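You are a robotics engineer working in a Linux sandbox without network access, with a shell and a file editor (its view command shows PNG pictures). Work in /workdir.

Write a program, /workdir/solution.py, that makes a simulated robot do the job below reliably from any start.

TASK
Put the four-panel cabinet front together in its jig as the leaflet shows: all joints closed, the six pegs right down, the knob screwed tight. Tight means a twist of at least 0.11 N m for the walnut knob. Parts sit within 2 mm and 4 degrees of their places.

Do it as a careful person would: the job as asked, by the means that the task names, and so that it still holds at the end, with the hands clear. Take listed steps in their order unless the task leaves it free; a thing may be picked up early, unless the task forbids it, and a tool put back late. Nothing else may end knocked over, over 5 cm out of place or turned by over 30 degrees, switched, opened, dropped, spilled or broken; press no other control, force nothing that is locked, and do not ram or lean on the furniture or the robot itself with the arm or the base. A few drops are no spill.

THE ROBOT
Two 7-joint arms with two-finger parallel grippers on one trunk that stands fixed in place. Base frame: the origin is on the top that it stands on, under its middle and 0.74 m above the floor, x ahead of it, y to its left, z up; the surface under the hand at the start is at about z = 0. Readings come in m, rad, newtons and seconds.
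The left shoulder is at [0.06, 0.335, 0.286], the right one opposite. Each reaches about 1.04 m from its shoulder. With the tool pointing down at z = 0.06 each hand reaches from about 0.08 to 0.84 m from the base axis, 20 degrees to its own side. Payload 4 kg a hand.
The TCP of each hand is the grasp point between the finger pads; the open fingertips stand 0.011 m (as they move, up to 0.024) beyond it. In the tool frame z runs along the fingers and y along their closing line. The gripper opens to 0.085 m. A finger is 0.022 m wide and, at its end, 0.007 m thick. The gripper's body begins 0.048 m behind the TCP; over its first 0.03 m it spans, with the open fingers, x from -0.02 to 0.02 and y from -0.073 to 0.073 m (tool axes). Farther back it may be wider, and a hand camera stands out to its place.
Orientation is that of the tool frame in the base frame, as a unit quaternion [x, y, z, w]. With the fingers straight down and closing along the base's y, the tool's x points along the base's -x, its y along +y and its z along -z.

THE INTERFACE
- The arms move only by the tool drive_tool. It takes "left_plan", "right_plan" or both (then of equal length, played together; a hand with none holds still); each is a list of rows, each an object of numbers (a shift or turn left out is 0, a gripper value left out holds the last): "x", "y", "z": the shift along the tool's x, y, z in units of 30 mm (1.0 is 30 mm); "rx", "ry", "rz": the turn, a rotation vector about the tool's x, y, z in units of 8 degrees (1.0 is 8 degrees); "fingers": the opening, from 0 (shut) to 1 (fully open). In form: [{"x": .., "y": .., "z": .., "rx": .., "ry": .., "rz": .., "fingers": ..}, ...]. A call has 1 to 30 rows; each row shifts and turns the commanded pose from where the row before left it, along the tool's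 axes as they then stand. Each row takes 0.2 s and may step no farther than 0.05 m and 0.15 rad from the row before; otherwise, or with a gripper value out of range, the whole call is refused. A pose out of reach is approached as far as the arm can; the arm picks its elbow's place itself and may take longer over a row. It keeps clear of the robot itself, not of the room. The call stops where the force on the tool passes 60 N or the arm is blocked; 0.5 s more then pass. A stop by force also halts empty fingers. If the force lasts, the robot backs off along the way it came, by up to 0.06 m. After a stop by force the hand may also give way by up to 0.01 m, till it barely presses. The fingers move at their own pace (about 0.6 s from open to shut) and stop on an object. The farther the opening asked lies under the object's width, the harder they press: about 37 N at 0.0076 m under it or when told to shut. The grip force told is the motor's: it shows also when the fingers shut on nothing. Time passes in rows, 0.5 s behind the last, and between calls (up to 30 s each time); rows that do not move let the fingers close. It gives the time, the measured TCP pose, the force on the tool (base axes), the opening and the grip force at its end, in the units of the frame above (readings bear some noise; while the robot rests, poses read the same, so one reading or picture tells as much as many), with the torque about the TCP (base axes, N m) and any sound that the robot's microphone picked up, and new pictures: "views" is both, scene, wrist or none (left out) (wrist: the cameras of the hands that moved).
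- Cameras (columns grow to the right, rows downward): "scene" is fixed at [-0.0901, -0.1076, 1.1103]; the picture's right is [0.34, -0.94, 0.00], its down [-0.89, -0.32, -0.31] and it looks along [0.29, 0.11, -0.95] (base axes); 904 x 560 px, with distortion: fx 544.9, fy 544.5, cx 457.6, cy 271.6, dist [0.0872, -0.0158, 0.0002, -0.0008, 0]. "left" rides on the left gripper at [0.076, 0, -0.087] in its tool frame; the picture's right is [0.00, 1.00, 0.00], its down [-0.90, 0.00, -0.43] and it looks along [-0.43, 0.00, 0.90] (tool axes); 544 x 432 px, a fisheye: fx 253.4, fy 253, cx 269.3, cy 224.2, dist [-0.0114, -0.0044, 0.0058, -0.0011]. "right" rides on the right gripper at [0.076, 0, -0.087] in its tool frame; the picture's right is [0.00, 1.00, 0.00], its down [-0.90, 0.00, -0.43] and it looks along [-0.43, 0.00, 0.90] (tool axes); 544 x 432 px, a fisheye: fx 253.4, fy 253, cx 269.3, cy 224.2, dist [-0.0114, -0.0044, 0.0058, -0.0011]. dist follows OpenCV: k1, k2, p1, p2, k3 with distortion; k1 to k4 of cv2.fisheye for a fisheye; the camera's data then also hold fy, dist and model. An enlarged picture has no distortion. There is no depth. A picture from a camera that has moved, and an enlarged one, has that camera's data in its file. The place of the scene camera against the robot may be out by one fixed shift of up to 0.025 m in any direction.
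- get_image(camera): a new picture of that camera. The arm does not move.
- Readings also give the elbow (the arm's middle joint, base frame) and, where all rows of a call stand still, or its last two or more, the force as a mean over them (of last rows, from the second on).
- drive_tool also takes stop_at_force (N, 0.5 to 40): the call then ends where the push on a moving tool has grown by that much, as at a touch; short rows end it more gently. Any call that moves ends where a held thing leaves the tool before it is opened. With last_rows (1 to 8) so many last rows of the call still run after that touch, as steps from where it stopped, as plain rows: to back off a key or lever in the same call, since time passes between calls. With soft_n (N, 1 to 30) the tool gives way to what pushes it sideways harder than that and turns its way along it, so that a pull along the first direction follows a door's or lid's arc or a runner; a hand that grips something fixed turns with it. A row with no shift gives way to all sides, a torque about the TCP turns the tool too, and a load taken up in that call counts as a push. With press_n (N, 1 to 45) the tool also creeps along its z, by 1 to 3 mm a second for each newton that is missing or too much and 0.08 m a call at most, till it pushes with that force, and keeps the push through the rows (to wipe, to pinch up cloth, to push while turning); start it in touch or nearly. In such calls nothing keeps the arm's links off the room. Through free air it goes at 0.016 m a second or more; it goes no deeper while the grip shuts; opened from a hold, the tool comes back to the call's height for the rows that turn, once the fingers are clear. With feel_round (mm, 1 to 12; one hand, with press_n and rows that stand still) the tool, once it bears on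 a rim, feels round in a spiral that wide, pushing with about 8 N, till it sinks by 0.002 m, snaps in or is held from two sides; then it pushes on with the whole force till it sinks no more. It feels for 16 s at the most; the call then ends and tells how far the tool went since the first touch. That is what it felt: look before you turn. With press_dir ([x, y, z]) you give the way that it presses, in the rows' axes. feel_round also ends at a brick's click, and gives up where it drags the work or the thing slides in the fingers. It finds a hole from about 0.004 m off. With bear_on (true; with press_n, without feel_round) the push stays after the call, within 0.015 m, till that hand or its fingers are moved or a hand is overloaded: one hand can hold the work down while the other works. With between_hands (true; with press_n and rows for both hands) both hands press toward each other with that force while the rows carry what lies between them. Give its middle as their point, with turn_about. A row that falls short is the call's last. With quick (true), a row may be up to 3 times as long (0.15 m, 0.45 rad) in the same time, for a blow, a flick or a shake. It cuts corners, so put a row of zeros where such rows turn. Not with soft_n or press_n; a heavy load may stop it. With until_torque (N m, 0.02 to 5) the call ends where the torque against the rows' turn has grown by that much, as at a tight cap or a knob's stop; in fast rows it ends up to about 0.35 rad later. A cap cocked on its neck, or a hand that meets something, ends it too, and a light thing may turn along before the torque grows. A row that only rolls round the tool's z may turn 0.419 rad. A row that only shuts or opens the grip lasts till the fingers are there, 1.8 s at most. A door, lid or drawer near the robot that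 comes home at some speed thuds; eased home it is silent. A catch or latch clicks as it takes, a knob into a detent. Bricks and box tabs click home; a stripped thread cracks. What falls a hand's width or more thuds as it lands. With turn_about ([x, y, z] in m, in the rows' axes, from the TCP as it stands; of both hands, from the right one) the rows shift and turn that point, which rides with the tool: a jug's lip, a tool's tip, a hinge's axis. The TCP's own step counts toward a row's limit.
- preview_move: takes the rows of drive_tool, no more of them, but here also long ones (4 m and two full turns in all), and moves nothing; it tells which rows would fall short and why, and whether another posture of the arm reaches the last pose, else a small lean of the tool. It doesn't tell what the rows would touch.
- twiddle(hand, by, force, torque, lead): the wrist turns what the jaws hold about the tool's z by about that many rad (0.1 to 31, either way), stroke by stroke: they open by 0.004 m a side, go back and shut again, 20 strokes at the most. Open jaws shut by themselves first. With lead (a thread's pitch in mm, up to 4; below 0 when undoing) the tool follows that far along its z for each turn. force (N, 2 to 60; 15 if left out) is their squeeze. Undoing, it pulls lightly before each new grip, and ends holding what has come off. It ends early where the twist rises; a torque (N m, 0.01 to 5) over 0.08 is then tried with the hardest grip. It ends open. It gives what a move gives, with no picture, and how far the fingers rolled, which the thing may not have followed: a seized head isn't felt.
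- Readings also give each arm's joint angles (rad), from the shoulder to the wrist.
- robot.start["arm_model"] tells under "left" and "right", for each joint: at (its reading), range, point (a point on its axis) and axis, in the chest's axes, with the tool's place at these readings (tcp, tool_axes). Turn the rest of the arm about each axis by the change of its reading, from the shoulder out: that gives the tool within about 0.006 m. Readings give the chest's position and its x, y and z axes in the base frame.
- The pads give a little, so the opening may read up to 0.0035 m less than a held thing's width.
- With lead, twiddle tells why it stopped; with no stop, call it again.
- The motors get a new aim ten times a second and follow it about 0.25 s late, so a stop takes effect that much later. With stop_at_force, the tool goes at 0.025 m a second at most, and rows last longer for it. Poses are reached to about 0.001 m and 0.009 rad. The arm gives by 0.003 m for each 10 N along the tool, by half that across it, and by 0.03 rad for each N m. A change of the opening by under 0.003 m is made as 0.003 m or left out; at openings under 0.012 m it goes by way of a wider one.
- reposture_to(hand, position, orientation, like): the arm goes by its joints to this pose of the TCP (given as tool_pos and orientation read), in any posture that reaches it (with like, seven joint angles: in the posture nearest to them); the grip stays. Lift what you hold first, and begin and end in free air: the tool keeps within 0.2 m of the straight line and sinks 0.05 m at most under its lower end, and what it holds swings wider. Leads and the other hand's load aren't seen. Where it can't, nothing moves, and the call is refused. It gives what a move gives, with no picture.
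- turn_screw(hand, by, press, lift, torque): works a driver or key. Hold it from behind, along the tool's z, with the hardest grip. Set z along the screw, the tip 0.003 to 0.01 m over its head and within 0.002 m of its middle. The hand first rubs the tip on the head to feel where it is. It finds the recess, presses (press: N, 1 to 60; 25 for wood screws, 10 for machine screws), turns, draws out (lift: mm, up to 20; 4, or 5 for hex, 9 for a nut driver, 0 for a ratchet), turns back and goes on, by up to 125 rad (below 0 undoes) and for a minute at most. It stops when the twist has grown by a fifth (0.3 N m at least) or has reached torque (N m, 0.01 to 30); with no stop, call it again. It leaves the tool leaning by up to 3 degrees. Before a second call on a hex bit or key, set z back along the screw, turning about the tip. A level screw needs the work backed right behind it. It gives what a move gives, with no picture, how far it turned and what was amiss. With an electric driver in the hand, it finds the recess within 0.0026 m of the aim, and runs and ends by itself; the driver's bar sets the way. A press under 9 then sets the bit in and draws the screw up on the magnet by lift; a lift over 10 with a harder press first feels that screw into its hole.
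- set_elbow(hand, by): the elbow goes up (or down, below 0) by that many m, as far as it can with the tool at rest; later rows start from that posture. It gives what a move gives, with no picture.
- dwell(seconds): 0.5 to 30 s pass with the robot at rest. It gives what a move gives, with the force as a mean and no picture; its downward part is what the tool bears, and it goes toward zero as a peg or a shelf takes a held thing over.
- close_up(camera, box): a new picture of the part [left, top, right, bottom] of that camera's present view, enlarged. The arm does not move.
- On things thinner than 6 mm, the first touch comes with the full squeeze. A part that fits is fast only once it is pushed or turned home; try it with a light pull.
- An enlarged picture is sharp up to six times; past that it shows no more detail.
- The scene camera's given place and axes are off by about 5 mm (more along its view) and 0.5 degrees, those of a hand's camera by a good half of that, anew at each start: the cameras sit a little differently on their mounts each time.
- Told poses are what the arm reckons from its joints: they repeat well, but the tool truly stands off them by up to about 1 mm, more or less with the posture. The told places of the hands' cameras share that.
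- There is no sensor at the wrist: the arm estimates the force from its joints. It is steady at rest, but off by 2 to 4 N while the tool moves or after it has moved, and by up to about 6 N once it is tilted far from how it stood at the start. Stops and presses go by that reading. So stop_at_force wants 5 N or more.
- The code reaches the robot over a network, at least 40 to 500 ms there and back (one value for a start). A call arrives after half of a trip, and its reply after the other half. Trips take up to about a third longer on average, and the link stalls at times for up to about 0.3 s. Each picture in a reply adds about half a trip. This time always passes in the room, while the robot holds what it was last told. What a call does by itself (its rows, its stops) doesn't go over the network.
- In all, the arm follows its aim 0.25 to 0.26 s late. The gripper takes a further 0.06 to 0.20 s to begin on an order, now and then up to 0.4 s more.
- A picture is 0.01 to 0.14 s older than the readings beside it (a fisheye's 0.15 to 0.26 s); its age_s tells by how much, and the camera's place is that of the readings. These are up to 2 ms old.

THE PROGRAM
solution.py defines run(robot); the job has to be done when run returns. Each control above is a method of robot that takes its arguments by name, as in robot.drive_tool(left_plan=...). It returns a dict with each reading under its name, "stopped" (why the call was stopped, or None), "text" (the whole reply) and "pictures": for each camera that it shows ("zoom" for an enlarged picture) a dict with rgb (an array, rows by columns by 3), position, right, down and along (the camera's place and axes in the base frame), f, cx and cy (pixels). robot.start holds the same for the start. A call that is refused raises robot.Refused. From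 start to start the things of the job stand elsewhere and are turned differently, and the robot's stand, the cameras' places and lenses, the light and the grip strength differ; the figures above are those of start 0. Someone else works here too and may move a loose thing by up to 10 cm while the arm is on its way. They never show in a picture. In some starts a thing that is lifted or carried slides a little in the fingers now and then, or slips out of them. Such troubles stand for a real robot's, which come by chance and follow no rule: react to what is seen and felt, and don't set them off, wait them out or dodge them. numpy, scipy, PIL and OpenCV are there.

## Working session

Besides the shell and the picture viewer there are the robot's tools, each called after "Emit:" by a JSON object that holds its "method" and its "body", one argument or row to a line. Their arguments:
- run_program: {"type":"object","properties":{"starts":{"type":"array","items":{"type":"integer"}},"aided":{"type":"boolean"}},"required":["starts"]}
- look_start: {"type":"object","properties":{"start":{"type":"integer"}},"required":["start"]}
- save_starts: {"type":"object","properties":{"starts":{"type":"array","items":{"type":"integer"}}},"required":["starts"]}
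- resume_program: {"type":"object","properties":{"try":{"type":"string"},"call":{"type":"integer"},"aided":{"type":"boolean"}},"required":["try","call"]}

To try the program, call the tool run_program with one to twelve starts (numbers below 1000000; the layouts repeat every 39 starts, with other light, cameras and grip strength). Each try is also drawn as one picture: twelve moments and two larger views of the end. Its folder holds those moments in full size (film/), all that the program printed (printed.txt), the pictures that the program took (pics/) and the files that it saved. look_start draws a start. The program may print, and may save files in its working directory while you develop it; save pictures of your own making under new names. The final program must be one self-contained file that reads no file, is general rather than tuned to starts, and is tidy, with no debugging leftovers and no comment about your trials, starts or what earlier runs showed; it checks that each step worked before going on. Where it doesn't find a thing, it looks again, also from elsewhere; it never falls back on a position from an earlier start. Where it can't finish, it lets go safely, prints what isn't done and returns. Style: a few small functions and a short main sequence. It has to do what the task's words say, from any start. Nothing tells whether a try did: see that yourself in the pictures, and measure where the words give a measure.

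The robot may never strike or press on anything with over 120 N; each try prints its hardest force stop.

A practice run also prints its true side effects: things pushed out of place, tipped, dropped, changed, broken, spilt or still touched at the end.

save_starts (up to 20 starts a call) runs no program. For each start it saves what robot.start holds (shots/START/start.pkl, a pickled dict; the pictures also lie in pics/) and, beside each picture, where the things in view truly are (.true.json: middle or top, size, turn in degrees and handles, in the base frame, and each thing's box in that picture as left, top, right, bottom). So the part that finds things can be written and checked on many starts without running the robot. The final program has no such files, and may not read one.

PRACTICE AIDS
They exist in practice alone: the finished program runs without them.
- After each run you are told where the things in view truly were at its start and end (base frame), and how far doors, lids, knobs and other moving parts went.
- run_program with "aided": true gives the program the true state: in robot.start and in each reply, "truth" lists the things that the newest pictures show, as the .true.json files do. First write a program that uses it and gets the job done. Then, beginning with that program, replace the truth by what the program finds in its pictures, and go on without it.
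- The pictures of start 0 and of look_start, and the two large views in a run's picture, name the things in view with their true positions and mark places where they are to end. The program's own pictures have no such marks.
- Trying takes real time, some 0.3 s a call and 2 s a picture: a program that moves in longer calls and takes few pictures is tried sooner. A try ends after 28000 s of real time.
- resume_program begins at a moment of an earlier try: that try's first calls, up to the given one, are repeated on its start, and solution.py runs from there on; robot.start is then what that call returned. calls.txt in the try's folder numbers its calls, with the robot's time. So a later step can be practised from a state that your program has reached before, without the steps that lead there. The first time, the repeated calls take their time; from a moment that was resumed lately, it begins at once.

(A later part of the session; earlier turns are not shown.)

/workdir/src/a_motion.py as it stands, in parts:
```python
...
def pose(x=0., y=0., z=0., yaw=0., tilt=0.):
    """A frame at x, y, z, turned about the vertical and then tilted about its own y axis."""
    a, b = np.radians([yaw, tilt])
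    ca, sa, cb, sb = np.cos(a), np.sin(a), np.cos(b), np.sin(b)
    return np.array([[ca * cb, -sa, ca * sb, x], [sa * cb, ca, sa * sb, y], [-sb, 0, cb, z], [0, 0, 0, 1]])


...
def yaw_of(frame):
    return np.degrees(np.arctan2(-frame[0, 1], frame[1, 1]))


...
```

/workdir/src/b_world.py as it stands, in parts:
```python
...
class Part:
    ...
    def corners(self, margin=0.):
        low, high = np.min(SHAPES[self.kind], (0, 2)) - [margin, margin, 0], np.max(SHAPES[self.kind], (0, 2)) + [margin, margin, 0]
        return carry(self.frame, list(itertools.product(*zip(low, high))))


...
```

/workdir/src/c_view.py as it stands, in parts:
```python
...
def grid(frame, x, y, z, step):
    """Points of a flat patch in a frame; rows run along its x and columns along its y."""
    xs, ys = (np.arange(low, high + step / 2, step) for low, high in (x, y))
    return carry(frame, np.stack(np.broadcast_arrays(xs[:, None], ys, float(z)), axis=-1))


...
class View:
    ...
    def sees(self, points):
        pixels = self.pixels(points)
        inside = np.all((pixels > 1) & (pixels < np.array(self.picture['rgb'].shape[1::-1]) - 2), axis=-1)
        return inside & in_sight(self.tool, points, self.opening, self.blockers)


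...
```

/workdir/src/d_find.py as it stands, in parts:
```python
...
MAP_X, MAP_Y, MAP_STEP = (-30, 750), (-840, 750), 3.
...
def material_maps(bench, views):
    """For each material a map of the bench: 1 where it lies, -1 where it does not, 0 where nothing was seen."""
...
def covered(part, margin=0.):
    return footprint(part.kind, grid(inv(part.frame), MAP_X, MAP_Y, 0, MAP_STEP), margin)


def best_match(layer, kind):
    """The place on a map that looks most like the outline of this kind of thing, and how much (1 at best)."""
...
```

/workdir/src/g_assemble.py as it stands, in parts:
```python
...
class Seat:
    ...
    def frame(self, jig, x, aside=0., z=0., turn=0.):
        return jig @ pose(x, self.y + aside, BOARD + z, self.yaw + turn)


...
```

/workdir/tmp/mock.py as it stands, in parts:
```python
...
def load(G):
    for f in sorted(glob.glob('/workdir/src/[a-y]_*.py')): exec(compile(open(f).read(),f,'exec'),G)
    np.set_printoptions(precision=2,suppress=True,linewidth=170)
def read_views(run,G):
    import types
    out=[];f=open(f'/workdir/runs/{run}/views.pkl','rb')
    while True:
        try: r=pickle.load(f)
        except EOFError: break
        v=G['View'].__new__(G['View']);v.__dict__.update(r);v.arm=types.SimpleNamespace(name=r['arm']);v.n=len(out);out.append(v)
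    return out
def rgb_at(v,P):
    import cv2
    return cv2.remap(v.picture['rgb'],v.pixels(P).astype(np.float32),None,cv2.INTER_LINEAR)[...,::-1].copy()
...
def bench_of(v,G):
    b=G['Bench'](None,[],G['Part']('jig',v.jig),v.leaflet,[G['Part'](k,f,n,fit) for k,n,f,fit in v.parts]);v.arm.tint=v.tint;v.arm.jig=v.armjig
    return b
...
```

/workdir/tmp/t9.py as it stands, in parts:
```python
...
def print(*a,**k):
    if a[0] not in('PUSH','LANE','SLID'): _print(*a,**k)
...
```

```bash
cd /workdir && cat src/g_assemble.py src/h_fasten.py src/z_main.py; cat dev_log.py dev_x.py
```

```text
# ---------------------------------------------------------------- the frame and its panels

@dataclass
class Seat:
    """A part's lane in the jig, and the x at which it is set down, up to which it is slid in the fingers, and at home."""
    name: str
    y: float
    yaw: float
    entry: float
    release: float
    home: float

    def frame(self, jig, x, aside=0., z=0., turn=0.):
        return jig @ pose(x, self.y + aside, BOARD + z, self.yaw + turn)


SEATS = [Seat('plain stile', 0, 90, 70, 92, 110), Seat('middle rail', 0, 0, 12, 51, 41),
         Seat('end rail', 114, 180, 12, 51, 41), Seat('end rail', -114, 0, 12, 51, 41),
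         *(Seat(name, y, 90, *stages) for name, *stages in (('panel', -65, 48, 73), ('muntin', -50, 14, 41), ('panel', -65, -16, 9))
           for y in (57, -57)),
         Seat('knob stile', 0, -90, -60, -50, -28)]


def entries(bench, seat):
    """The frames in which a part may be set down before its lane; an end rail keeps off the side block there."""
    aside = -5 * np.sign(seat.y) * (seat.name == 'end rail')
    turns = (0, 180) if seat.name in ('middle rail', 'panel', 'muntin') else (0,)
    return [seat.frame(bench.jig.frame, seat.entry, aside, turn=turn) for turn in turns]


def way_in(seat, lane):
    """The frames that a held part goes through into its lane.

    The plain stile goes down between the end stops, whose chamfers lead it. A muntin fills its gap and has no
    chamfers, so it goes in askew: one corner first, then along the end rail until the other corner is in as well.
    """
    stations, out = [(seat.entry + 3,)], np.sign(seat.y)
    if seat.name == 'plain stile':
        stations = [(seat.entry, 0, 16), (seat.release, 0, 16)]
    if seat.name == 'muntin':
        askew = (-30, 0, 0), (-28, -2, -4), (-22.5, -2, -4), (-22.5, 3, -4), (-18, 3, -2), (-12, .5, 0)
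        stations += [(x, aside * out, 0, turn * out) for x, aside, turn in askew]
    return [seat.frame(lane, *station) for station in stations + [(seat.release,)]]


def progress(bench, part, seat):
    """The jig's x of a part that lies in or before its lane, else None."""
    for turn in range(len(entries(bench, seat))):
        frame = part.frame @ pose(yaw=180 * turn)
        x, y, _ = carry(inv(bench.jig.frame), frame[:3, 3])
        if abs(y - seat.y) < 12 and seat.entry - 15 < x < seat.home + 5 and abs(wrapped(yaw_of(inv(bench.jig.frame) @ frame) - seat.yaw)) < 10:
            part.frame = frame
            return x
    return None


def guides(bench, part, seat):
    """The holes of fitted parts that mark the mouth of a lane, each as (part, hole)."""
    holes = [(carry(inv(bench.jig.frame) @ other.frame, hole), other, hole)
             for other in bench.parts if other.fitted for hole in HOLES.get(other.kind, [])]
    span = np.ptp(carry(inv(bench.jig.frame), part.corners())[:, 1]) / 2 + 20
    holes = [hole for hole in holes if abs(hole[0][1] - seat.y) < span]
    return [(other, hole) for place, other, hole in holes if place[0] < min(place[0] for place, _, _ in holes) + 20]


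def slide_in(bench, part, seat):
    """Grips the part that lies before its lane and slides it in as far as the fingers have room; returns the arm."""
    frames = [part.frame, *way_in(seat, bench.jig.frame)]
    hold = plan_work(bench, part, grips(part), frames[:-1] + [seat.frame(bench.jig.frame, min(seat.release, seat.home))])
    arm, marks = hold.arm, guides(bench, part, seat)
    hover(bench, part, hold, frames[:-1])
    view = check_place(bench, arm, part, [carry(other.frame, hole) for other, hole in marks])
    ys = [carry(inv(arm.jig), find_hole(view, carry(other.frame, hole)))[1] for other, hole in marks]
    print('LANE', seat.name, np.array(ys))
    lane = arm.jig @ pose(y=np.mean(ys or [seat.y]) - seat.y)
    take(part, hold)
    grip = hold.grip @ pose(*between(part.frame @ hold.grip, arm.measured)[0] * [1, 0, 1])
    arm.feel(*(frame @ grip for frame in way_in(seat, lane)), force=15, step=3)
    reached = arm.measured @ inv(grip)
    part.frame = pose(*reached[:2, 3], BOARD, yaw_of(reached))
    let_go(arm, hold.opening)
    print('SLID', seat.name, (inv(lane) @ reached)[:3, 3])
    if progress(bench, part, seat) < min(seat.release, seat.home) - 5 or reached[2, 3] > BOARD + 4:
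        raise Trouble(f'the {seat.name} caught on its way in')
    return arm


def push_home(bench, part, seat):
    """Pushes the part with shut fingers: a stile or rail until it stops, one that floats in grooves to its place. Returns the arm."""
    back = np.max(SHAPES[part.kind], (0, 2))[int(part.kind != 'rail')] + (11.5 if part.kind in ('panel', 'rail') else 12.3)
    pushes = [(abs(tilt) / 12, inv(pose(yaw=seat.yaw)) @ pose(-back) @ grip_pose(0, 0, 3.5, yaw, tilt), 0)
              for yaw in (90, -90) for tilt in TILTS[:5]]
    start = progress(bench, part, seat) - 5
    frames = [seat.frame(bench.jig.frame, x) for x in (start, seat.home)]
    hold = plan_work(bench, part, pushes, frames)
    arm = hold.arm
    hover(bench, part, hold, frames)
    part.frame = seat.frame(arm.jig, start)
    come_down(part, hold)
    arm.feel(seat.frame(arm.jig, seat.home + 16 * (part.kind in HOLES)) @ hold.grip, force=20, step=3)
    reached = (inv(arm.jig) @ arm.measured @ inv(hold.grip))[0, 3]
    print('PUSH', seat.name, 'reached', round(reached - seat.home, 2))
    part.frame = seat.frame(arm.jig, min(reached, seat.home))
    back_off = seat.frame(arm.jig, reached - 4) @ hold.grip
    arm.drive(straight(arm.aim, back_off, pose(z=26) @ back_off, pose(35) @ approach(back_off)[0]), 0, 0, 0, 85)
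    return arm


def short_of_home(bench, arm, part, seat):
    """How far a picture shows the rear edge of a part in its lane to be short of home."""
    view = look(bench, arm, part.corners(14))
    rear, _ = np.min(carry(inv(arm.jig), part.corners()), axis=0)[:2]
    edges = np.c_[outline(part.kind), np.ones(len(outline(part.kind)))]
    edges = edges[(carry(inv(arm.jig) @ part.frame, edges[:, :3])[:, 0] < rear + 1) & (edges[:, 3:5] @ part.frame[0, :2] < -.9)]
    edges = edges[view.sees(carry(part.frame, edges[:, :3]))]
    frames = np.array([pose(x) @ part.frame for x in np.arange(-6, 6, .1)])
    scores = contrasts(view, frames, edges, .6).mean(1)
    print('REAR', seat.name, round(scores.max(), 1), round(carry(inv(arm.jig), frames[np.argmax(scores), :3, 3])[0] - seat.home, 2), len(edges))
    if not scores.max() > 2:
        raise Lost(f'the {seat.name} is not in its lane')
    part.frame = frames[np.argmax(scores)]
    return seat.home - carry(inv(arm.jig), part.frame[:3, 3])[0]


def install(bench, part, seat):
    if progress(bench, part, seat) is None:
        shift(bench, part, *plan_fetch(bench, part, entries(bench, seat)))
    if progress(bench, part, seat) < min(seat.release, seat.home) - 5:
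        arm = slide_in(bench, part, seat)
        if part.kind == 'rail' and short_of_home(bench, arm, part, seat) < 1.5:
            return
    if short_of_home(bench, push_home(bench, part, seat), part, seat) > 2:
        raise Trouble(f'the {seat.name} did not go home')


def handiest(bench, parts, goals):
    """Of parts that are alike, the one that is easiest to carry to the goals."""
    return min(parts, key=lambda part: (plan_carry(bench, part, goals) or [np.inf])[0])


# ---------------------------------------------------------------- the pegs and the knob

def all_round(place):
    """Upright frames at a place, for a round part that may be turned any way."""
    return [pose(*place, yaw) for yaw in range(0, 360, 30)]


def bring_over(bench, part, place, foot, find, tilts):
    """Fetches a round part and holds it just over the hole or stud that find sees near the place; returns its hold and goal."""
    hold, goal = plan_fetch(bench, part, all_round((*place[:2], foot)), tilts)
    bring(bench, part, hold, goal)
    view = look(bench, hold.arm, square(place, 30))
    print('FOUND', find(view, place) - place)
    goal = pose(*(find(view, place) - place)[:2]) @ goal
    with carrying(part, hold):
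        go(hold.arm, pose(z=26) @ goal @ hold.grip)
    part.frame = goal
    return hold, goal


def drive_peg(bench, peg, hole):
    """Sets the peg into the hole, feeling round for it if it lands on the rim, and presses it right down."""
    if norm(peg.frame[:2, 3] - hole[:2]) > 4:
        hold, goal = bring_over(bench, peg, hole, BOARD, find_hole, TILTS[:5])
        arm, down = hold.arm, goal @ hold.grip
        arm.feel(pose(z=-3) @ down, force=12, step=2)
        print('PEG height', arm.measured[2, 3] - down[2, 3])
        if arm.measured[2, 3] - down[2, 3] > 16:
            arm.drive([arm.aim] * 3, press_n=10, feel_round=5, press_dir=(-arm.aim[2, :3]).tolist())
            arm.aim = arm.measured
            print('PEG height', arm.measured[2, 3] - down[2, 3])
        let_go(arm, hold.opening)
    presses = [(abs(tilt) / 12, grip_pose(0, 0, 62, yaw, tilt), 0) for yaw in range(0, 360, 30) for tilt in TILTS[:5]]
    hold = plan_work(bench, peg, presses, [peg.frame])
    arm, down = hold.arm, pose(z=-20) @ peg.frame @ hold.grip
    hover(bench, peg, hold, [peg.frame])
    look(bench, arm, square(hole, 40))
    come_down(peg, hold)
    arm.feel(pose(z=-14) @ down, force=30, step=2)
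    print('PEG top', arm.measured[2, 3] - down[2, 3])
    let_go(arm, 0)


def screw_knob(bench, knob, stud):
    hold, goal = bring_over(bench, knob, stud, stud[2], lambda view, place: find_stud(view, place)[0], TILTS[:1])
    arm, down = hold.arm, goal @ hold.grip
    arm.feel(down, force=6, step=1)
    print('KNOB height', arm.measured[2, 3] - down[2, 3])
    for _ in range(4):
        arm.read(bench.robot.twiddle(hand=arm.name, by=12, force=20, torque=.16, lead=1.25))
        arm.aim = arm.measured
        print('KNOB height', arm.measured[2, 3] - down[2, 3], arm.reply['stopped'])
        look(bench, arm, square(stud, 40))
        if arm.reply['stopped']:
            break
    let_go(arm, hold.opening)
    look(bench, arm)


# ---------------------------------------------------------------- the job

def look_round(bench):
    """Finds the jig, the leaflet and all the parts, and how the hands' cameras sit."""
    views = [View(bench, arm, bench.robot.start['pictures'][arm.name]) for arm in bench.arms]
    bench.jig = find_jig(bench, views)
    bench.leaflet = find_leaflet(bench, views)
    views = []
    for arm in bench.arms[::-1]:
        views += survey(bench, arm)
        calibrate(bench, arm)
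    for view in views:
        view.camera = view.tool @ view.arm.mount
    counts = {'rack': 1, 'stile': 2, 'rail': 3, 'muntin': 2, 'panel': 4, 'knob': 1}
    bench.parts = [Part(kind) for kind, count in counts.items() for _ in range(count)]
    if find_parts(bench, views):
        views += [view for arm in bench.arms for view in survey(bench, arm, 50)]
        for part in find_parts(bench, views):
            raise Trouble(f'a {part.kind} is not to be found')
    bench.parts += [Part('peg', bench.parts[0].frame @ pose(x, 0, 8)) for x in np.arange(-87.5, 88, 35)]
    identify(bench)


def persist(bench, step, part, *place):
    """Does a step; where it goes wrong, lets go, finds the part again and starts over."""
    for tries_left in range(3, -1, -1):
        try:
            step(bench, part, *place)
            part.fitted = True
            return
        except Trouble as trouble:
            if not tries_left:
                raise
            print(f'{trouble}; trying again')
            for arm in bench.arms:
                if arm.opening < 80:
                    let_go(arm, arm.opening + 10)
            if isinstance(trouble, Lost):
                relocate(bench, part)


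def run(robot):
    bench = Bench(robot, [Arm(robot, name) for name in ('left', 'right')])
    look_round(bench)
    assemble(bench)


def assemble(bench):
    for seat in SEATS[sum(part.fitted for part in bench.parts):]:
        loose = [part for part in bench.parts if not part.fitted and seat.name in (part.name, part.kind)]
        persist(bench, install, handiest(bench, loose, entries(bench, seat)), seat)
    for stile in (part for part in bench.parts if part.kind == 'stile'):
        for hole in carry(stile.frame, HOLES['stile']):
            loose = [part for part in bench.parts if not part.fitted and part.kind == 'peg']
            persist(bench, drive_peg, loose[0], hole)
    knob, stile = (next(part for part in bench.parts if name in (part.name, part.kind)) for name in ('knob', 'knob stile'))
    persist(bench, screw_knob, knob, carry(stile.frame, STUD))


# ================= DEV ONLY =================
import pickle, time, traceback, inspect, copy
np.set_printoptions(precision=2, suppress=True, linewidth=220)
DEV = dict(calls=0, truth=None, views=0, clock=0)
class Proxy:
    def __init__(s, r): s.r = r; s.start = r.start; s.Refused = r.Refused; DEV['truth'] = r.start.get('truth')
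    def __getattr__(s, n):
        f = getattr(s.r, n)
        def g(**k):
            DEV['calls'] += 1
            r = f(**k)
            if r.get('pictures'): DEV['truth'] = r.get('truth')
            DEV['clock'] = r.get('clock', DEV['clock'])
            if n in ('twiddle',) or 'feel_round' in k: print('   TEXT', r['text'][:600].replace('\n', ' | '))
            elif 'sound' in r or 'heard' in r.get('text', ''): print('   SOUND', r.get('sound'), r['text'][:200].replace('\n', ' | '))
            return r
        return g
_view_init, _drive, _reposture, _measure, _persist, _run = View.__init__, Arm.drive, Arm.reposture, measure, persist, run
def _vi(self, bench, arm, picture):
    _view_init(self, bench, arm, picture)
    self.tag = '/'.join(f.function for f in inspect.stack()[1:8] if f.function[0] not in '<_')
    self.n = DEV['views']; DEV['views'] += 1; self.truth = DEV['truth']
    rec = dict(arm=arm.name, tint=arm.tint, armjig=arm.jig, picture=picture, tool=self.tool, camera=self.camera, opening=self.opening, blockers=self.blockers, tag=self.tag, truth=self.truth, leaflet=bench.leaflet,
               clock=DEV['clock'], jig=None if bench.jig is None else bench.jig.frame.copy(), parts=[(p.kind, p.name, None if p.frame is None else p.frame.copy(), p.fitted) for p in bench.parts])
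    with open('views.pkl', 'ab') as f: pickle.dump(rec, f)
    print(f'  VIEW {self.n} call {DEV["calls"]} {self.tag}')
View.__init__ = _vi
def _dr(self, poses, *opening, **k):
    lim = self.limits; self.limits = lim + [-1, 1]
    pred = self.follow(self.joints, poses); self.limits = lim
    ok = _drive(self, poses, *opening, **k)
    sh, tu = between(poses[-1], self.measured)
    who = [f.function for f in inspect.stack()[1:4]]
    print(f"  {DEV['calls']:4d} {self.reply['clock']:6.1f} {self.name[0]} {who[0][:9]:9s} {who[1][:9]:9s} n{len(poses):2d} to {poses[-1][:3, 3].round(1)} err {poses[-1][:3, :3] @ sh} {(poses[-1][:3, :3] @ tu * 1000).round()} dq {np.abs(pred[-1] - self.joints).max() if pred else -1:.2f} w {self.opening:.1f} F {self.force.round(1)} {(self.reply['stopped'] or '')[:60]}")
    return ok
Arm.drive = _dr
def _rp(self, target, joints):
    q0 = self.joints
    ok = _reposture(self, target, joints)
    print(f"  {DEV['calls']:4d} {self.reply['clock']:6.1f} {self.name[0]} REPOSTURE {q0} -> {joints} got {self.joints} {self.reply['stopped'] or ''}")
    return ok
Arm.reposture = _rp
def true_of(view, part):
    things = view.truth['things'] if isinstance(view.truth, dict) else view.truth or []
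    c = [t for t in things if part.kind in t['name'].split()[-1] or part.kind == 'muntin' and 'muntin' in t['name']]
    return min(c, key=lambda t: norm(np.multiply(t['centre'][:2], 1000) - part.frame[:2, 3])) if c else None
def measure(bench, view, part, *a, **k):
    b = part.frame
    r = _measure(bench, view, part, *a, **k)
    t = true_of(view, part)
    e = '' if t is None else f"| {t['name']} off {part.frame[:2, 3] - np.multiply(t['centre'][:2], 1000)} {wrapped(yaw_of(part.frame) - t['yaw'] - 90 * (part.kind == 'rail')):.1f} z {t['foot_top_z']} tilt {t['tilt']}"
    j = inv(bench.jig.frame) @ part.frame
    print(f'  MEASURE v{view.n} {part.kind} {part.name} {r} moved {part.frame[:2, 3] - b[:2, 3]} {wrapped(yaw_of(part.frame) - yaw_of(b)):.1f} jig {j[:2, 3]} {yaw_of(j):.1f} {e}')
    return r
_soh = short_of_home
def short_of_home(bench, arm, part, seat):
    r = _soh(bench, arm, part, seat)
    import types
    t = true_of(types.SimpleNamespace(truth=DEV['truth']), part)
    if t: print('   TRUE', t['name'], t['centre'], t['yaw'], 'x-home', round(t['centre'][0] * 1000 - 311.7 - seat.home, 1))
    return r
def dump(bench, name):
    st = dict(arms=[{k: v for k, v in a.__dict__.items() if k not in ('robot', 'reply')} for a in bench.arms], jig=bench.jig.frame, leaflet=bench.leaflet,
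              parts=[p.__dict__ for p in bench.parts], calls=DEV['calls'], lens={a.name: {k: (v if k != 'rgb' else v.shape) for k, v in bench.robot.start['pictures'][a.name].items()} for a in bench.arms})
    pickle.dump(st, open(f'state_{DEV["calls"]}.pkl', 'wb'))
def persist(bench, step, part, *place):
    print(f'STEP {step.__name__} {part.kind} {part.name} call {DEV["calls"]} clock {DEV["clock"]}', *[p for p in place if not isinstance(p, np.ndarray)])
    dump(bench, step.__name__)
    return _persist(bench, step, part, *place)
def run(robot):
    try:
        _run(Proxy(robot))
    except Exception:
        print(traceback.format_exc())
    print('END clock', DEV['clock'], 'calls', DEV['calls'], 'cpu', time.process_time())
    print(' ' * 2500)
def assemble(bench):
    knob, stile = (next(part for part in bench.parts if name in (part.name, part.kind)) for name in ('knob', 'knob stile'))
    persist(bench, install, stile, SEATS[0])
    for hole in carry(stile.frame, HOLES['stile'])[:2]:
        loose = [part for part in bench.parts if not part.fitted and part.kind == 'peg']
        try: persist(bench, drive_peg, loose[0], hole)
        except Trouble as e: print('FAILED', e)
    persist(bench, screw_knob, knob, carry(stile.frame, STUD))
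```

```bash
cd /workdir && for s in 7 22; do echo == $s; grep -vE '^ *$' runs/012_start$s/printed.txt | cut -c1-220 | tail -40; done
```

```text
== 7
  VIEW 12 call 27 look/looks/survey/look_round/run/run
    28   51.2 l move      travel    n 8 to [213.8  62.5 283. ] err [ 0.7  -0.04  0.4 ] [ 4. -0. -2.] dq 0.03 w 85.1 F [0.1 0.5 0.4] 
  VIEW 13 call 29 look/looks/survey/look_round/run/run
    30   54.6 l move      travel    n13 to [321.3 -93.7 203. ] err [ 0.77 -0.02  0.9 ] [-1.  1.  0.] dq 0.01 w 85.1 F [-0.8  0.5 -1. ] 
  VIEW 14 call 31 look/looks/calibrate/look_round/run/run
    32   56.6 l move      travel    n 6 to [287.4 -81.4 133. ] err [ 1.37 -0.2   0.7 ] [-0. -4. -1.] dq 0.01 w 85.1 F [ 0.1 -0.8  1. ] 
  VIEW 15 call 33 look/looks/calibrate/look_round/run/run
    34   58.7 l move      travel    n 6 to [235.2   2.5 113. ] err [ 1.14 -0.54  0.6 ] [ 2. -4.  0.] dq 0.01 w 85.1 F [-0.5 -1.4  0.8] 
  VIEW 16 call 35 look/looks/calibrate/look_round/run/run
    36   60.5 l move      travel    n 4 to [345.  -57.7 213. ] err [ 1.35 -0.22  0.9 ] [-4.  2.  4.] dq 0.01 w 85.1 F [-1.1  0.4 -0.1] 
  VIEW 17 call 37 look/looks/calibrate/look_round/run/run
    38   65.1 l REPOSTURE [ 0.47  0.61 -0.77  1.5   0.44  1.21 -1.31] -> [ 0.82  0.32  0.    2.13 -0.    0.69 -0.03] got [ 0.8   0.32 -0.02  2.13  0.01  0.69 -0.04] 
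    39   65.9 l move      travel    n 1 to [287.5  86.4 133. ] err [ 0.46 -0.06 -0.  ] [-2. -4. -2.] dq 0.00 w 85.1 F [-0.2 -2.  -0.2] 
  VIEW 18 call 40 look/looks/calibrate/look_round/run/run
    41   68.7 l move      travel    n 6 to [321.4  98.7 203. ] err [-0.   -0.72 -1.  ] [-0.  6.  3.] dq 0.01 w 85.1 F [-1.4 -0.7  0.5] 
  VIEW 19 call 42 look/looks/calibrate/look_round/run/run
    43   80.0 l move      travel    n21 to [573.8 312.3 283. ] err [ 0.1   0.11 -0.1 ] [-6.  2.  0.] dq 0.01 w 85.1 F [-1.4 -1.5 -0.8] 
  VIEW 20 call 44 look/looks/survey/look_round/run/run
    45   82.2 l move      travel    n 7 to [323.8 312.3 283. ] err [-0.2  -0.29 -0.5 ] [-2. -2. -6.] dq 0.03 w 85.1 F [ 1.  -0.7 -0.8] 
  VIEW 21 call 46 look/looks/survey/look_round/run/run
    47   85.3 l move      travel    n 8 to [263.8  12.3 283. ] err [ 0.1   0.41 -0.2 ] [ 4. -2.  2.] dq 0.01 w 85.1 F [ 1.7 -0.5  1.1] 
  VIEW 22 call 48 look/looks/survey/look_round/run/run
    49   90.1 l move      park      n19 to [380. 560. 400.] err [0.2 0.5 0.7] [ 3.  1. -2.] dq 0.06 w 85.1 F [ 0.1 -2.7 -0.9] 
    50   92.2 r move      travel    n 7 to [ 573.8 -307.7  283. ] err [ 1.    0.11 -0.8 ] [0. 4. 0.] dq 0.03 w 85.1 F [ 0.  -0.7 -0.9] 
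  VIEW 23 call 51 look/looks/survey/look_round/run/run
    52   94.4 r move      travel    n 7 to [ 323.8 -307.7  283. ] err [-0.2   0.51  0.  ] [-0. -4. -4.] dq 0.02 w 85.1 F [-0.6 -0.6  0.6] 
  VIEW 24 call 53 look/looks/survey/look_round/run/run
    54   97.5 r move      travel    n 8 to [263.8  -7.7 283. ] err [ 1.4  -0.39  0.5 ] [-4. -0.  2.] dq 0.01 w 85.1 F [-1.  -0.3 -1.1] 
  VIEW 25 call 55 look/looks/survey/look_round/run/run
Traceback (most recent call last):
  File "solution.py", line 1340, in run
    _run(Proxy(robot))
    ~~~~^^^^^^^^^^^^^^
  File "solution.py", line 1253, in run
    look_round(bench)
    ~~~~~~~~~~^^^^^^^
  File "solution.py", line 1228, in look_round
    raise Trouble(f'a {part.kind} is not to be found')
<run_path>.Trouble: a rack is not to be found
END clock 97.5 calls 55 cpu 12.012370964
== 22
  VIEW 10 call 20 look/looks/calibrate/look_round/run/run
    21   44.0 r move      park      n18 to [ 380. -618.  400.] err [-0.   -0.56  0.1 ] [ 1. -1. -2.] dq 0.03 w 85.1 F [-1.   1.1 -2. ] 
    22   48.0 l move      travel    n16 to [523.8 162.  283. ] err [0.1  0.04 0.7 ] [6. 2. 0.] dq 0.01 w 85.1 F [ 0.7  0.3 -0.2] 
  VIEW 11 call 23 look/looks/survey/look_round/run/run
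    24   50.4 l move      travel    n 6 to [273.8 162.  283. ] err [-0.7   0.54 -0.1 ] [-4. -0. -4.] dq 0.04 w 85.1 F [ 0.1  0.2 -1.6] 
  VIEW 12 call 25 look/looks/survey/look_round/run/run
    26   53.5 l move      travel    n 9 to [ 213.8 -138.   283. ] err [-1.3   0.14  0.8 ] [-0. -6. -2.] dq 0.03 w 85.1 F [ 1.3 -0.1 -1.8] 
  VIEW 13 call 27 look/looks/survey/look_round/run/run
    28   57.4 l move      travel    n13 to [ 320.6 -294.2  203. ] err [0.44 0.33 0.9 ] [ 0. -3. -1.] dq 0.01 w 85.1 F [ 0.2  0.  -1.3] 
  VIEW 14 call 29 look/looks/calibrate/look_round/run/run
    30   59.9 l move      travel    n 7 to [ 286.7 -281.9  133. ] err [-0.7  -0.12  1.2 ] [ 3.  3. -1.] dq 0.01 w 85.1 F [ 1.1 -1.2 -1.9] 
  VIEW 15 call 31 look/looks/calibrate/look_round/run/run
    32   62.3 l move      travel    n 6 to [ 234.3 -198.   113. ] err [-0.64 -0.06  1.6 ] [-4. -2. -6.] dq 0.01 w 85.1 F [ 0.3 -0.8 -1.4] 
  VIEW 16 call 33 look/looks/calibrate/look_round/run/run
    34   64.4 l move      travel    n 4 to [ 344.4 -257.9  213. ] err [-0.62  0.49  1.4 ] [-4. -0. -4.] dq 0.01 w 85.1 F [ 0.4 -0.6 -0.8] 
  VIEW 17 call 35 look/looks/calibrate/look_round/run/run
    36   67.5 l move      travel    n 6 to [ 286.6 -114.1  133. ] err [-0.81  0.02  0.9 ] [1. 2. 1.] dq 0.00 w 85.1 F [-0.1 -0.3 -1.8] 
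  VIEW 18 call 37 look/looks/calibrate/look_round/run/run
    38   70.1 l move      travel    n 7 to [ 320.5 -101.8  203. ] err [-0.31 -0.27  1.2 ] [-1. -1. -3.] dq 0.00 w 85.1 F [-1.4  0.1 -1.1] 
  VIEW 19 call 39 look/looks/calibrate/look_round/run/run
Traceback (most recent call last):
  File "solution.py", line 1340, in run
    _run(Proxy(robot))
    ~~~~^^^^^^^^^^^^^^
  File "solution.py", line 1253, in run
    look_round(bench)
    ~~~~~~~~~~^^^^^^^
  File "solution.py", line 1230, in look_round
    identify(bench)
    ~~~~~~~~^^^^^^^
  File "solution.py", line 804, in identify
    for stile, _ in sorted(((stile, stile_marks(bench, stile)) for stile in stiles), key=lambda pair: pair[1]):
                    ~~~~~~^^^^^^^^^^^^^^^^^^^^^^^^^^^^^^^^^^^^^^^^^^^^^^^^^^^^^^^^^^^^^^^^^^^^^^^^^^^^^^^^^^^^
  File "solution.py", line 804, in <genexpr>
    for stile, _ in sorted(((stile, stile_marks(bench, stile)) for stile in stiles), key=lambda pair: pair[1]):
                                    ~~~~~~~~~~~^^^^^^^^^^^^^^
  File "solution.py", line 781, in stile_marks
    raise Trouble('a stile is not where it was seen')
<run_path>.Trouble: a stile is not where it was seen
END clock 70.1 calls 39 cpu 8.695998886
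```

```bash
cd /workdir && cat tmp/mock.py tmp/sub.py tmp/t9.py; ls tmp runs; ls runs/012_start7 runs/012_start7/film
```

```text
"""kinematic mock robot"""
import pickle,sys,glob,time
import numpy as np
class Mock:
    class Refused(Exception): pass
    def __init__(s,start,G):
        s.G=G;s.start=pickle.load(open(f'/workdir/shots/{start}/start.pkl','rb'));s.clock=0;s.rep=0;s.reptime=0;s.calls=0;s.pics=0
        s.arms={n:G['Arm'](s,n) for n in('left','right')}
        for a in s.arms.values(): a.limits=a.limits+a.MARGINS[:,None]*[-1,1]
    def reply(s):
        r=dict(stopped=None,text='',clock=s.clock,pictures={});s.calls+=1
        for n,a in s.arms.items():
            r[n+'_joint angles']=list(a.joints);r[n+'_width']=a.opening/1000;r[n+'_force']=[0,0,0];r[n+'_tool_pos']=a.aim[:3,3]/1000
            r[n+'_orientation']=s.G['Rotation'].from_matrix(a.aim[:3,:3]).as_quat()
        return r
    def drive_tool(s,**k):
        for n,a in s.arms.items():
            rows=k.get(n+'_plan',[]);assert len(rows)<=30
            for r in rows:
                sh=np.array([r.get(c,0) for c in'xyz'])*30;tu=np.radians([r.get('r'+c,0)*8 for c in'xyz'])
                assert np.linalg.norm(sh)<=50 and np.linalg.norm(tu)<=.15,(sh,tu)
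                a.aim=a.aim@s.G['rigid'](sh,tu);q=a.solve(a.joints,a.aim);assert q is not None,(n,a.joints);a.joints=q
                s.clock+=max(.2,np.linalg.norm(sh)/25*('stop_at_force' in k))
                if 'fingers' in r: a.opening=85*r['fingers']
        s.clock+=.8
        return s.reply()
    def reposture_to(s,hand,position,orientation,like):
        a=s.arms[hand];dt=np.abs(a.joints-like).max()/.25+1;s.clock+=dt;s.rep+=1;s.reptime+=dt
        if s.G.get('VERB'): print('   reposture',hand,a.joints.round(2),np.round(like,2))
        a.joints=np.array(like);a.aim=s.G['pose'](*np.multiply(position,1000));a.aim[:3,:3]=s.G['Rotation'].from_quat(orientation).as_matrix()
        return s.reply()
    def get_image(s,camera): s.pics+=1;s.clock+=.4;return dict(pictures={camera:s.start['pictures'][camera]})
    def close_up(s,camera,box): s.pics+=1;s.clock+=.4;return dict(pictures={'zoom':s.start['pictures'][camera]})
def load(G):
    for f in sorted(glob.glob('/workdir/src/[a-y]_*.py')): exec(compile(open(f).read(),f,'exec'),G)
    np.set_printoptions(precision=2,suppress=True,linewidth=170)
def read_views(run,G):
    import types
    out=[];f=open(f'/workdir/runs/{run}/views.pkl','rb')
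    while True:
        try: r=pickle.load(f)
        except EOFError: break
        v=G['View'].__new__(G['View']);v.__dict__.update(r);v.arm=types.SimpleNamespace(name=r['arm']);v.n=len(out);out.append(v)
    return out
def rgb_at(v,P):
    import cv2
    return cv2.remap(v.picture['rgb'],v.pixels(P).astype(np.float32),None,cv2.INTER_LINEAR)[...,::-1].copy()
def true_parts(s,G):
    from truth import truth
    pose=G['pose'];out=[]
    for t in truth(s%39):
        n=t['name'];k=[k for k in('stile','rail','muntin','panel','peg') if k in n][0]
        out.append(G['Part'](k,pose(t['centre'][0]*1000,t['centre'][1]*1000,8*(k=='peg'),t['yaw']+90*(k=='rail')),n))
    return out
def bench_of(v,G):
    b=G['Bench'](None,[],G['Part']('jig',v.jig),v.leaflet,[G['Part'](k,f,n,fit) for k,n,f,fit in v.parts]);v.arm.tint=v.tint;v.arm.jig=v.armjig
    return b
def things(v): return v.truth['things'] if isinstance(v.truth,dict) else v.truth or []
def centred(v,b,kind,G):
    """the part of this kind nearest to the picture's middle"""
    c=[p for p in b.parts if p.kind==kind];h,w=v.picture['rgb'].shape[:2]
    return min(c,key=lambda p:np.linalg.norm(v.pixels(p.frame[:3,3])-[w/2,h/2]))
def sub(p,*pairs):
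    s=open(p).read()
    for a,b in pairs:
        assert a in s,(p,a)
        s=s.replace(a,b)
    open(p,'w').write(s)
def cut(p,a,b,new):
    s=open(p).read();i=s.index(a);j=s.index(b,i) if b else len(s)
    open(p,'w').write(s[:i]+new+s[j:])
import sys;sys.path.insert(0,'tmp');from mock import *
load(globals());exec(open('src/z_main.py').read())
VERB=0
J=pickle.load(open('tmp/jigs.pkl','rb'))
measure=lambda *a,**k:True
look=lambda *a,**k:None
find_hole=lambda v,p,*a:p
short_of_home=lambda b,a,p,s:setattr(p,'frame',s.frame(b.jig.frame,s.home)) or 0
def progress(b,p,s,f=progress): return min(f(b,p,s) or 1e9,1e9) if f(b,p,s) is not None else (s.home if p.kind=='rail' and abs((inv(b.jig.frame)@p.frame)[0,3]-51)<2 else None)
def take(part,hold):
    come_down(part,hold);hold.arm.drive([hold.arm.aim],width_of(part))
_print=print
def print(*a,**k):
    if a[0] not in('PUSH','LANE','SLID'): _print(*a,**k)
_pd=plan_detour;ND=[0]
def plan_detour(b,p,*a):
    ND[0]+=1;return _pd(b,p,*a)
_push=push_home
def setup(s):
    robot=Mock(s,globals());bench=Bench(robot,[Arm(robot,n) for n in('left','right')])
    bench.jig=Part('jig',J[s]);bench.leaflet=J[s,'L']
    for a in bench.arms:a.jig=J[s]
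    T=true_parts(s,globals())
    for p in T: p.name={'double-grooved rail':'middle rail'}.get(p.name,p.name)
    bench.parts=T
    return robot,bench
if __name__=='__main__':
  for s in map(int,sys.argv[1:]) if sys.argv[1:] else range(39):
    t=time.time();robot,bench=setup(s);ND[0]=0
    try:
        park(bench,bench.arms[0]);park(bench,bench.arms[1])
        for seat in SEATS:
            loose=[p for p in bench.parts if not p.fitted and seat.name in(p.name,p.kind)]
            if not loose: p=Part(seat.name.split()[-1],entries(bench,seat)[0],seat.name);bench.parts.append(p);loose=[p]
            p=handiest(bench,loose,entries(bench,seat));install(bench,p,seat);p.fitted=True
    except Trouble as e: import traceback;print('   FAIL',e,seat,p.frame[:2,3],yaw_of(p.frame),[f.name for f in traceback.extract_tb(e.__traceback__)])
    print(s,J[s][:2,3].round(),'clock',round(robot.clock),'calls',robot.calls,'rep',robot.rep,round(robot.reptime),'detours',ND[0],'cpu',round(time.time()-t,1),flush=True)
runs:
003_start0
004_start0
005_start0
006_start0
007_start14
007_start16
007_start2
007_start33
008_start16
009_start0
009_start16
009_start2
009_start5
010_start0
011_start0
011_start2
012_start1
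012_start13
012_start22
012_start3
012_start30
012_start4
012_start7
012_start9

tmp:
a.jpg
b.jpg
ba.py
ba2.py
cal0.pkl
cal1.pkl
iktest.py
jigs.pkl
lay.png
m0.jpg
m1.jpg
m2.jpg
m3.jpg
m4.jpg
mock.py
mont.py
o1.py
o2.py
o3.py
sub.py
t1.py
t10.py
t11.py
t12.py
t2.py
t3.py
t4.py
t5.py
t6.py
t7.py
t8.py
t9.py
truth.py
runs/012_start7:
calls.txt
film
film.png
pics
printed.txt
solution.py
views.pkl

runs/012_start7/film:
00_0s.png
01_7s.png
02_20s.png
03_26s.png
04_37s.png
05_43s.png
06_55s.png
07_60s.png
08_80s.png
09_85s.png
10_98s.png
11_98s.png
```

```bash
cd /workdir && cat > tmp/t13.py <<'E'
import sys;sys.path.insert(0,'tmp');from mock import *
load(globals())
import types
run=sys.argv[1]
V=read_views(run,globals())
S=[v for v in V if 'survey' in v.tag]
last=V[-1]
b=bench_of(last,globals())
maps=material_maps(b,S)
img=np.hstack([((maps[k]+1)*127).astype(np.uint8) for k in('pine','walnut','dark')][:0]+[np.dstack([((maps[k]+1)*127).astype(np.uint8) for k in('dark','walnut','pine')])])
P=grid(pose(),MAP_X,MAP_Y,17,MAP_STEP);tot=0;W=1e-30
for v in S:
    eye=v.camera[:3,3];r=norm(P-eye,axis=-1);w=v.sees(P)*(eye[2]/r)**6/r**2
    tot=tot+w[...,None]*rgb_at(v,P);W=W+w
mos=(tot/W[...,None]).astype(np.uint8)
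out=np.vstack([mos,img]);out=cv2.resize(out,None,fx=2.2,fy=2.2)
for p in b.parts:
    if p.frame is not None:
        c=p.corners()[[0,2,6,4]];px=((c[:,[1,0]]-[MAP_Y[0],MAP_X[0]])/MAP_STEP*2.2).astype(np.int32)
        cv2.polylines(out,[px],True,(0,0,255),1);print(p.kind,p.frame[:2,3],yaw_of(p.frame))
maps['dark'][covered(b.jig,5)]=-1
print('rack',best_match(maps['dark'],'rack'))
cv2.imwrite('tmp/a.jpg',out)
E
python3 tmp/t13.py 012_start7; cp tmp/a.jpg tmp/b.jpg; python3 tmp/t13.py 012_start22
```

```text
stile [393. 204.] 178.0
stile [414. 273.] 2.0
rail [579. 366.] 32.0
rail [183. 465.] 12.0
rail [444. 411.] 88.0
muntin [ 651. -345.] 36.0
muntin [123. -30.] 168.0
panel [ 360. -360.] 80.0
panel [ 192. -372.] 68.0
panel [ 405. -228.] 108.0
panel [ 171. -243.] 96.00000000000001
knob [ 291. -438.] -0.0
rack (0.5311369299888611, array([[   0.17,   -0.98,    0.  ,  498.  ],
       [   0.98,    0.17,    0.  , -207.  ],
       [  -0.  ,    0.  ,    1.  ,    0.  ],
       [   0.  ,    0.  ,    0.  ,    1.  ]]))
rack (0.6295429468154907, array([[  -0.03,   -1.  ,   -0.  ,  474.  ],
       [   1.  ,   -0.03,    0.  , -498.  ],
       [  -0.  ,    0.  ,    1.  ,    0.  ],
       [   0.  ,    0.  ,    0.  ,    1.  ]]))
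```

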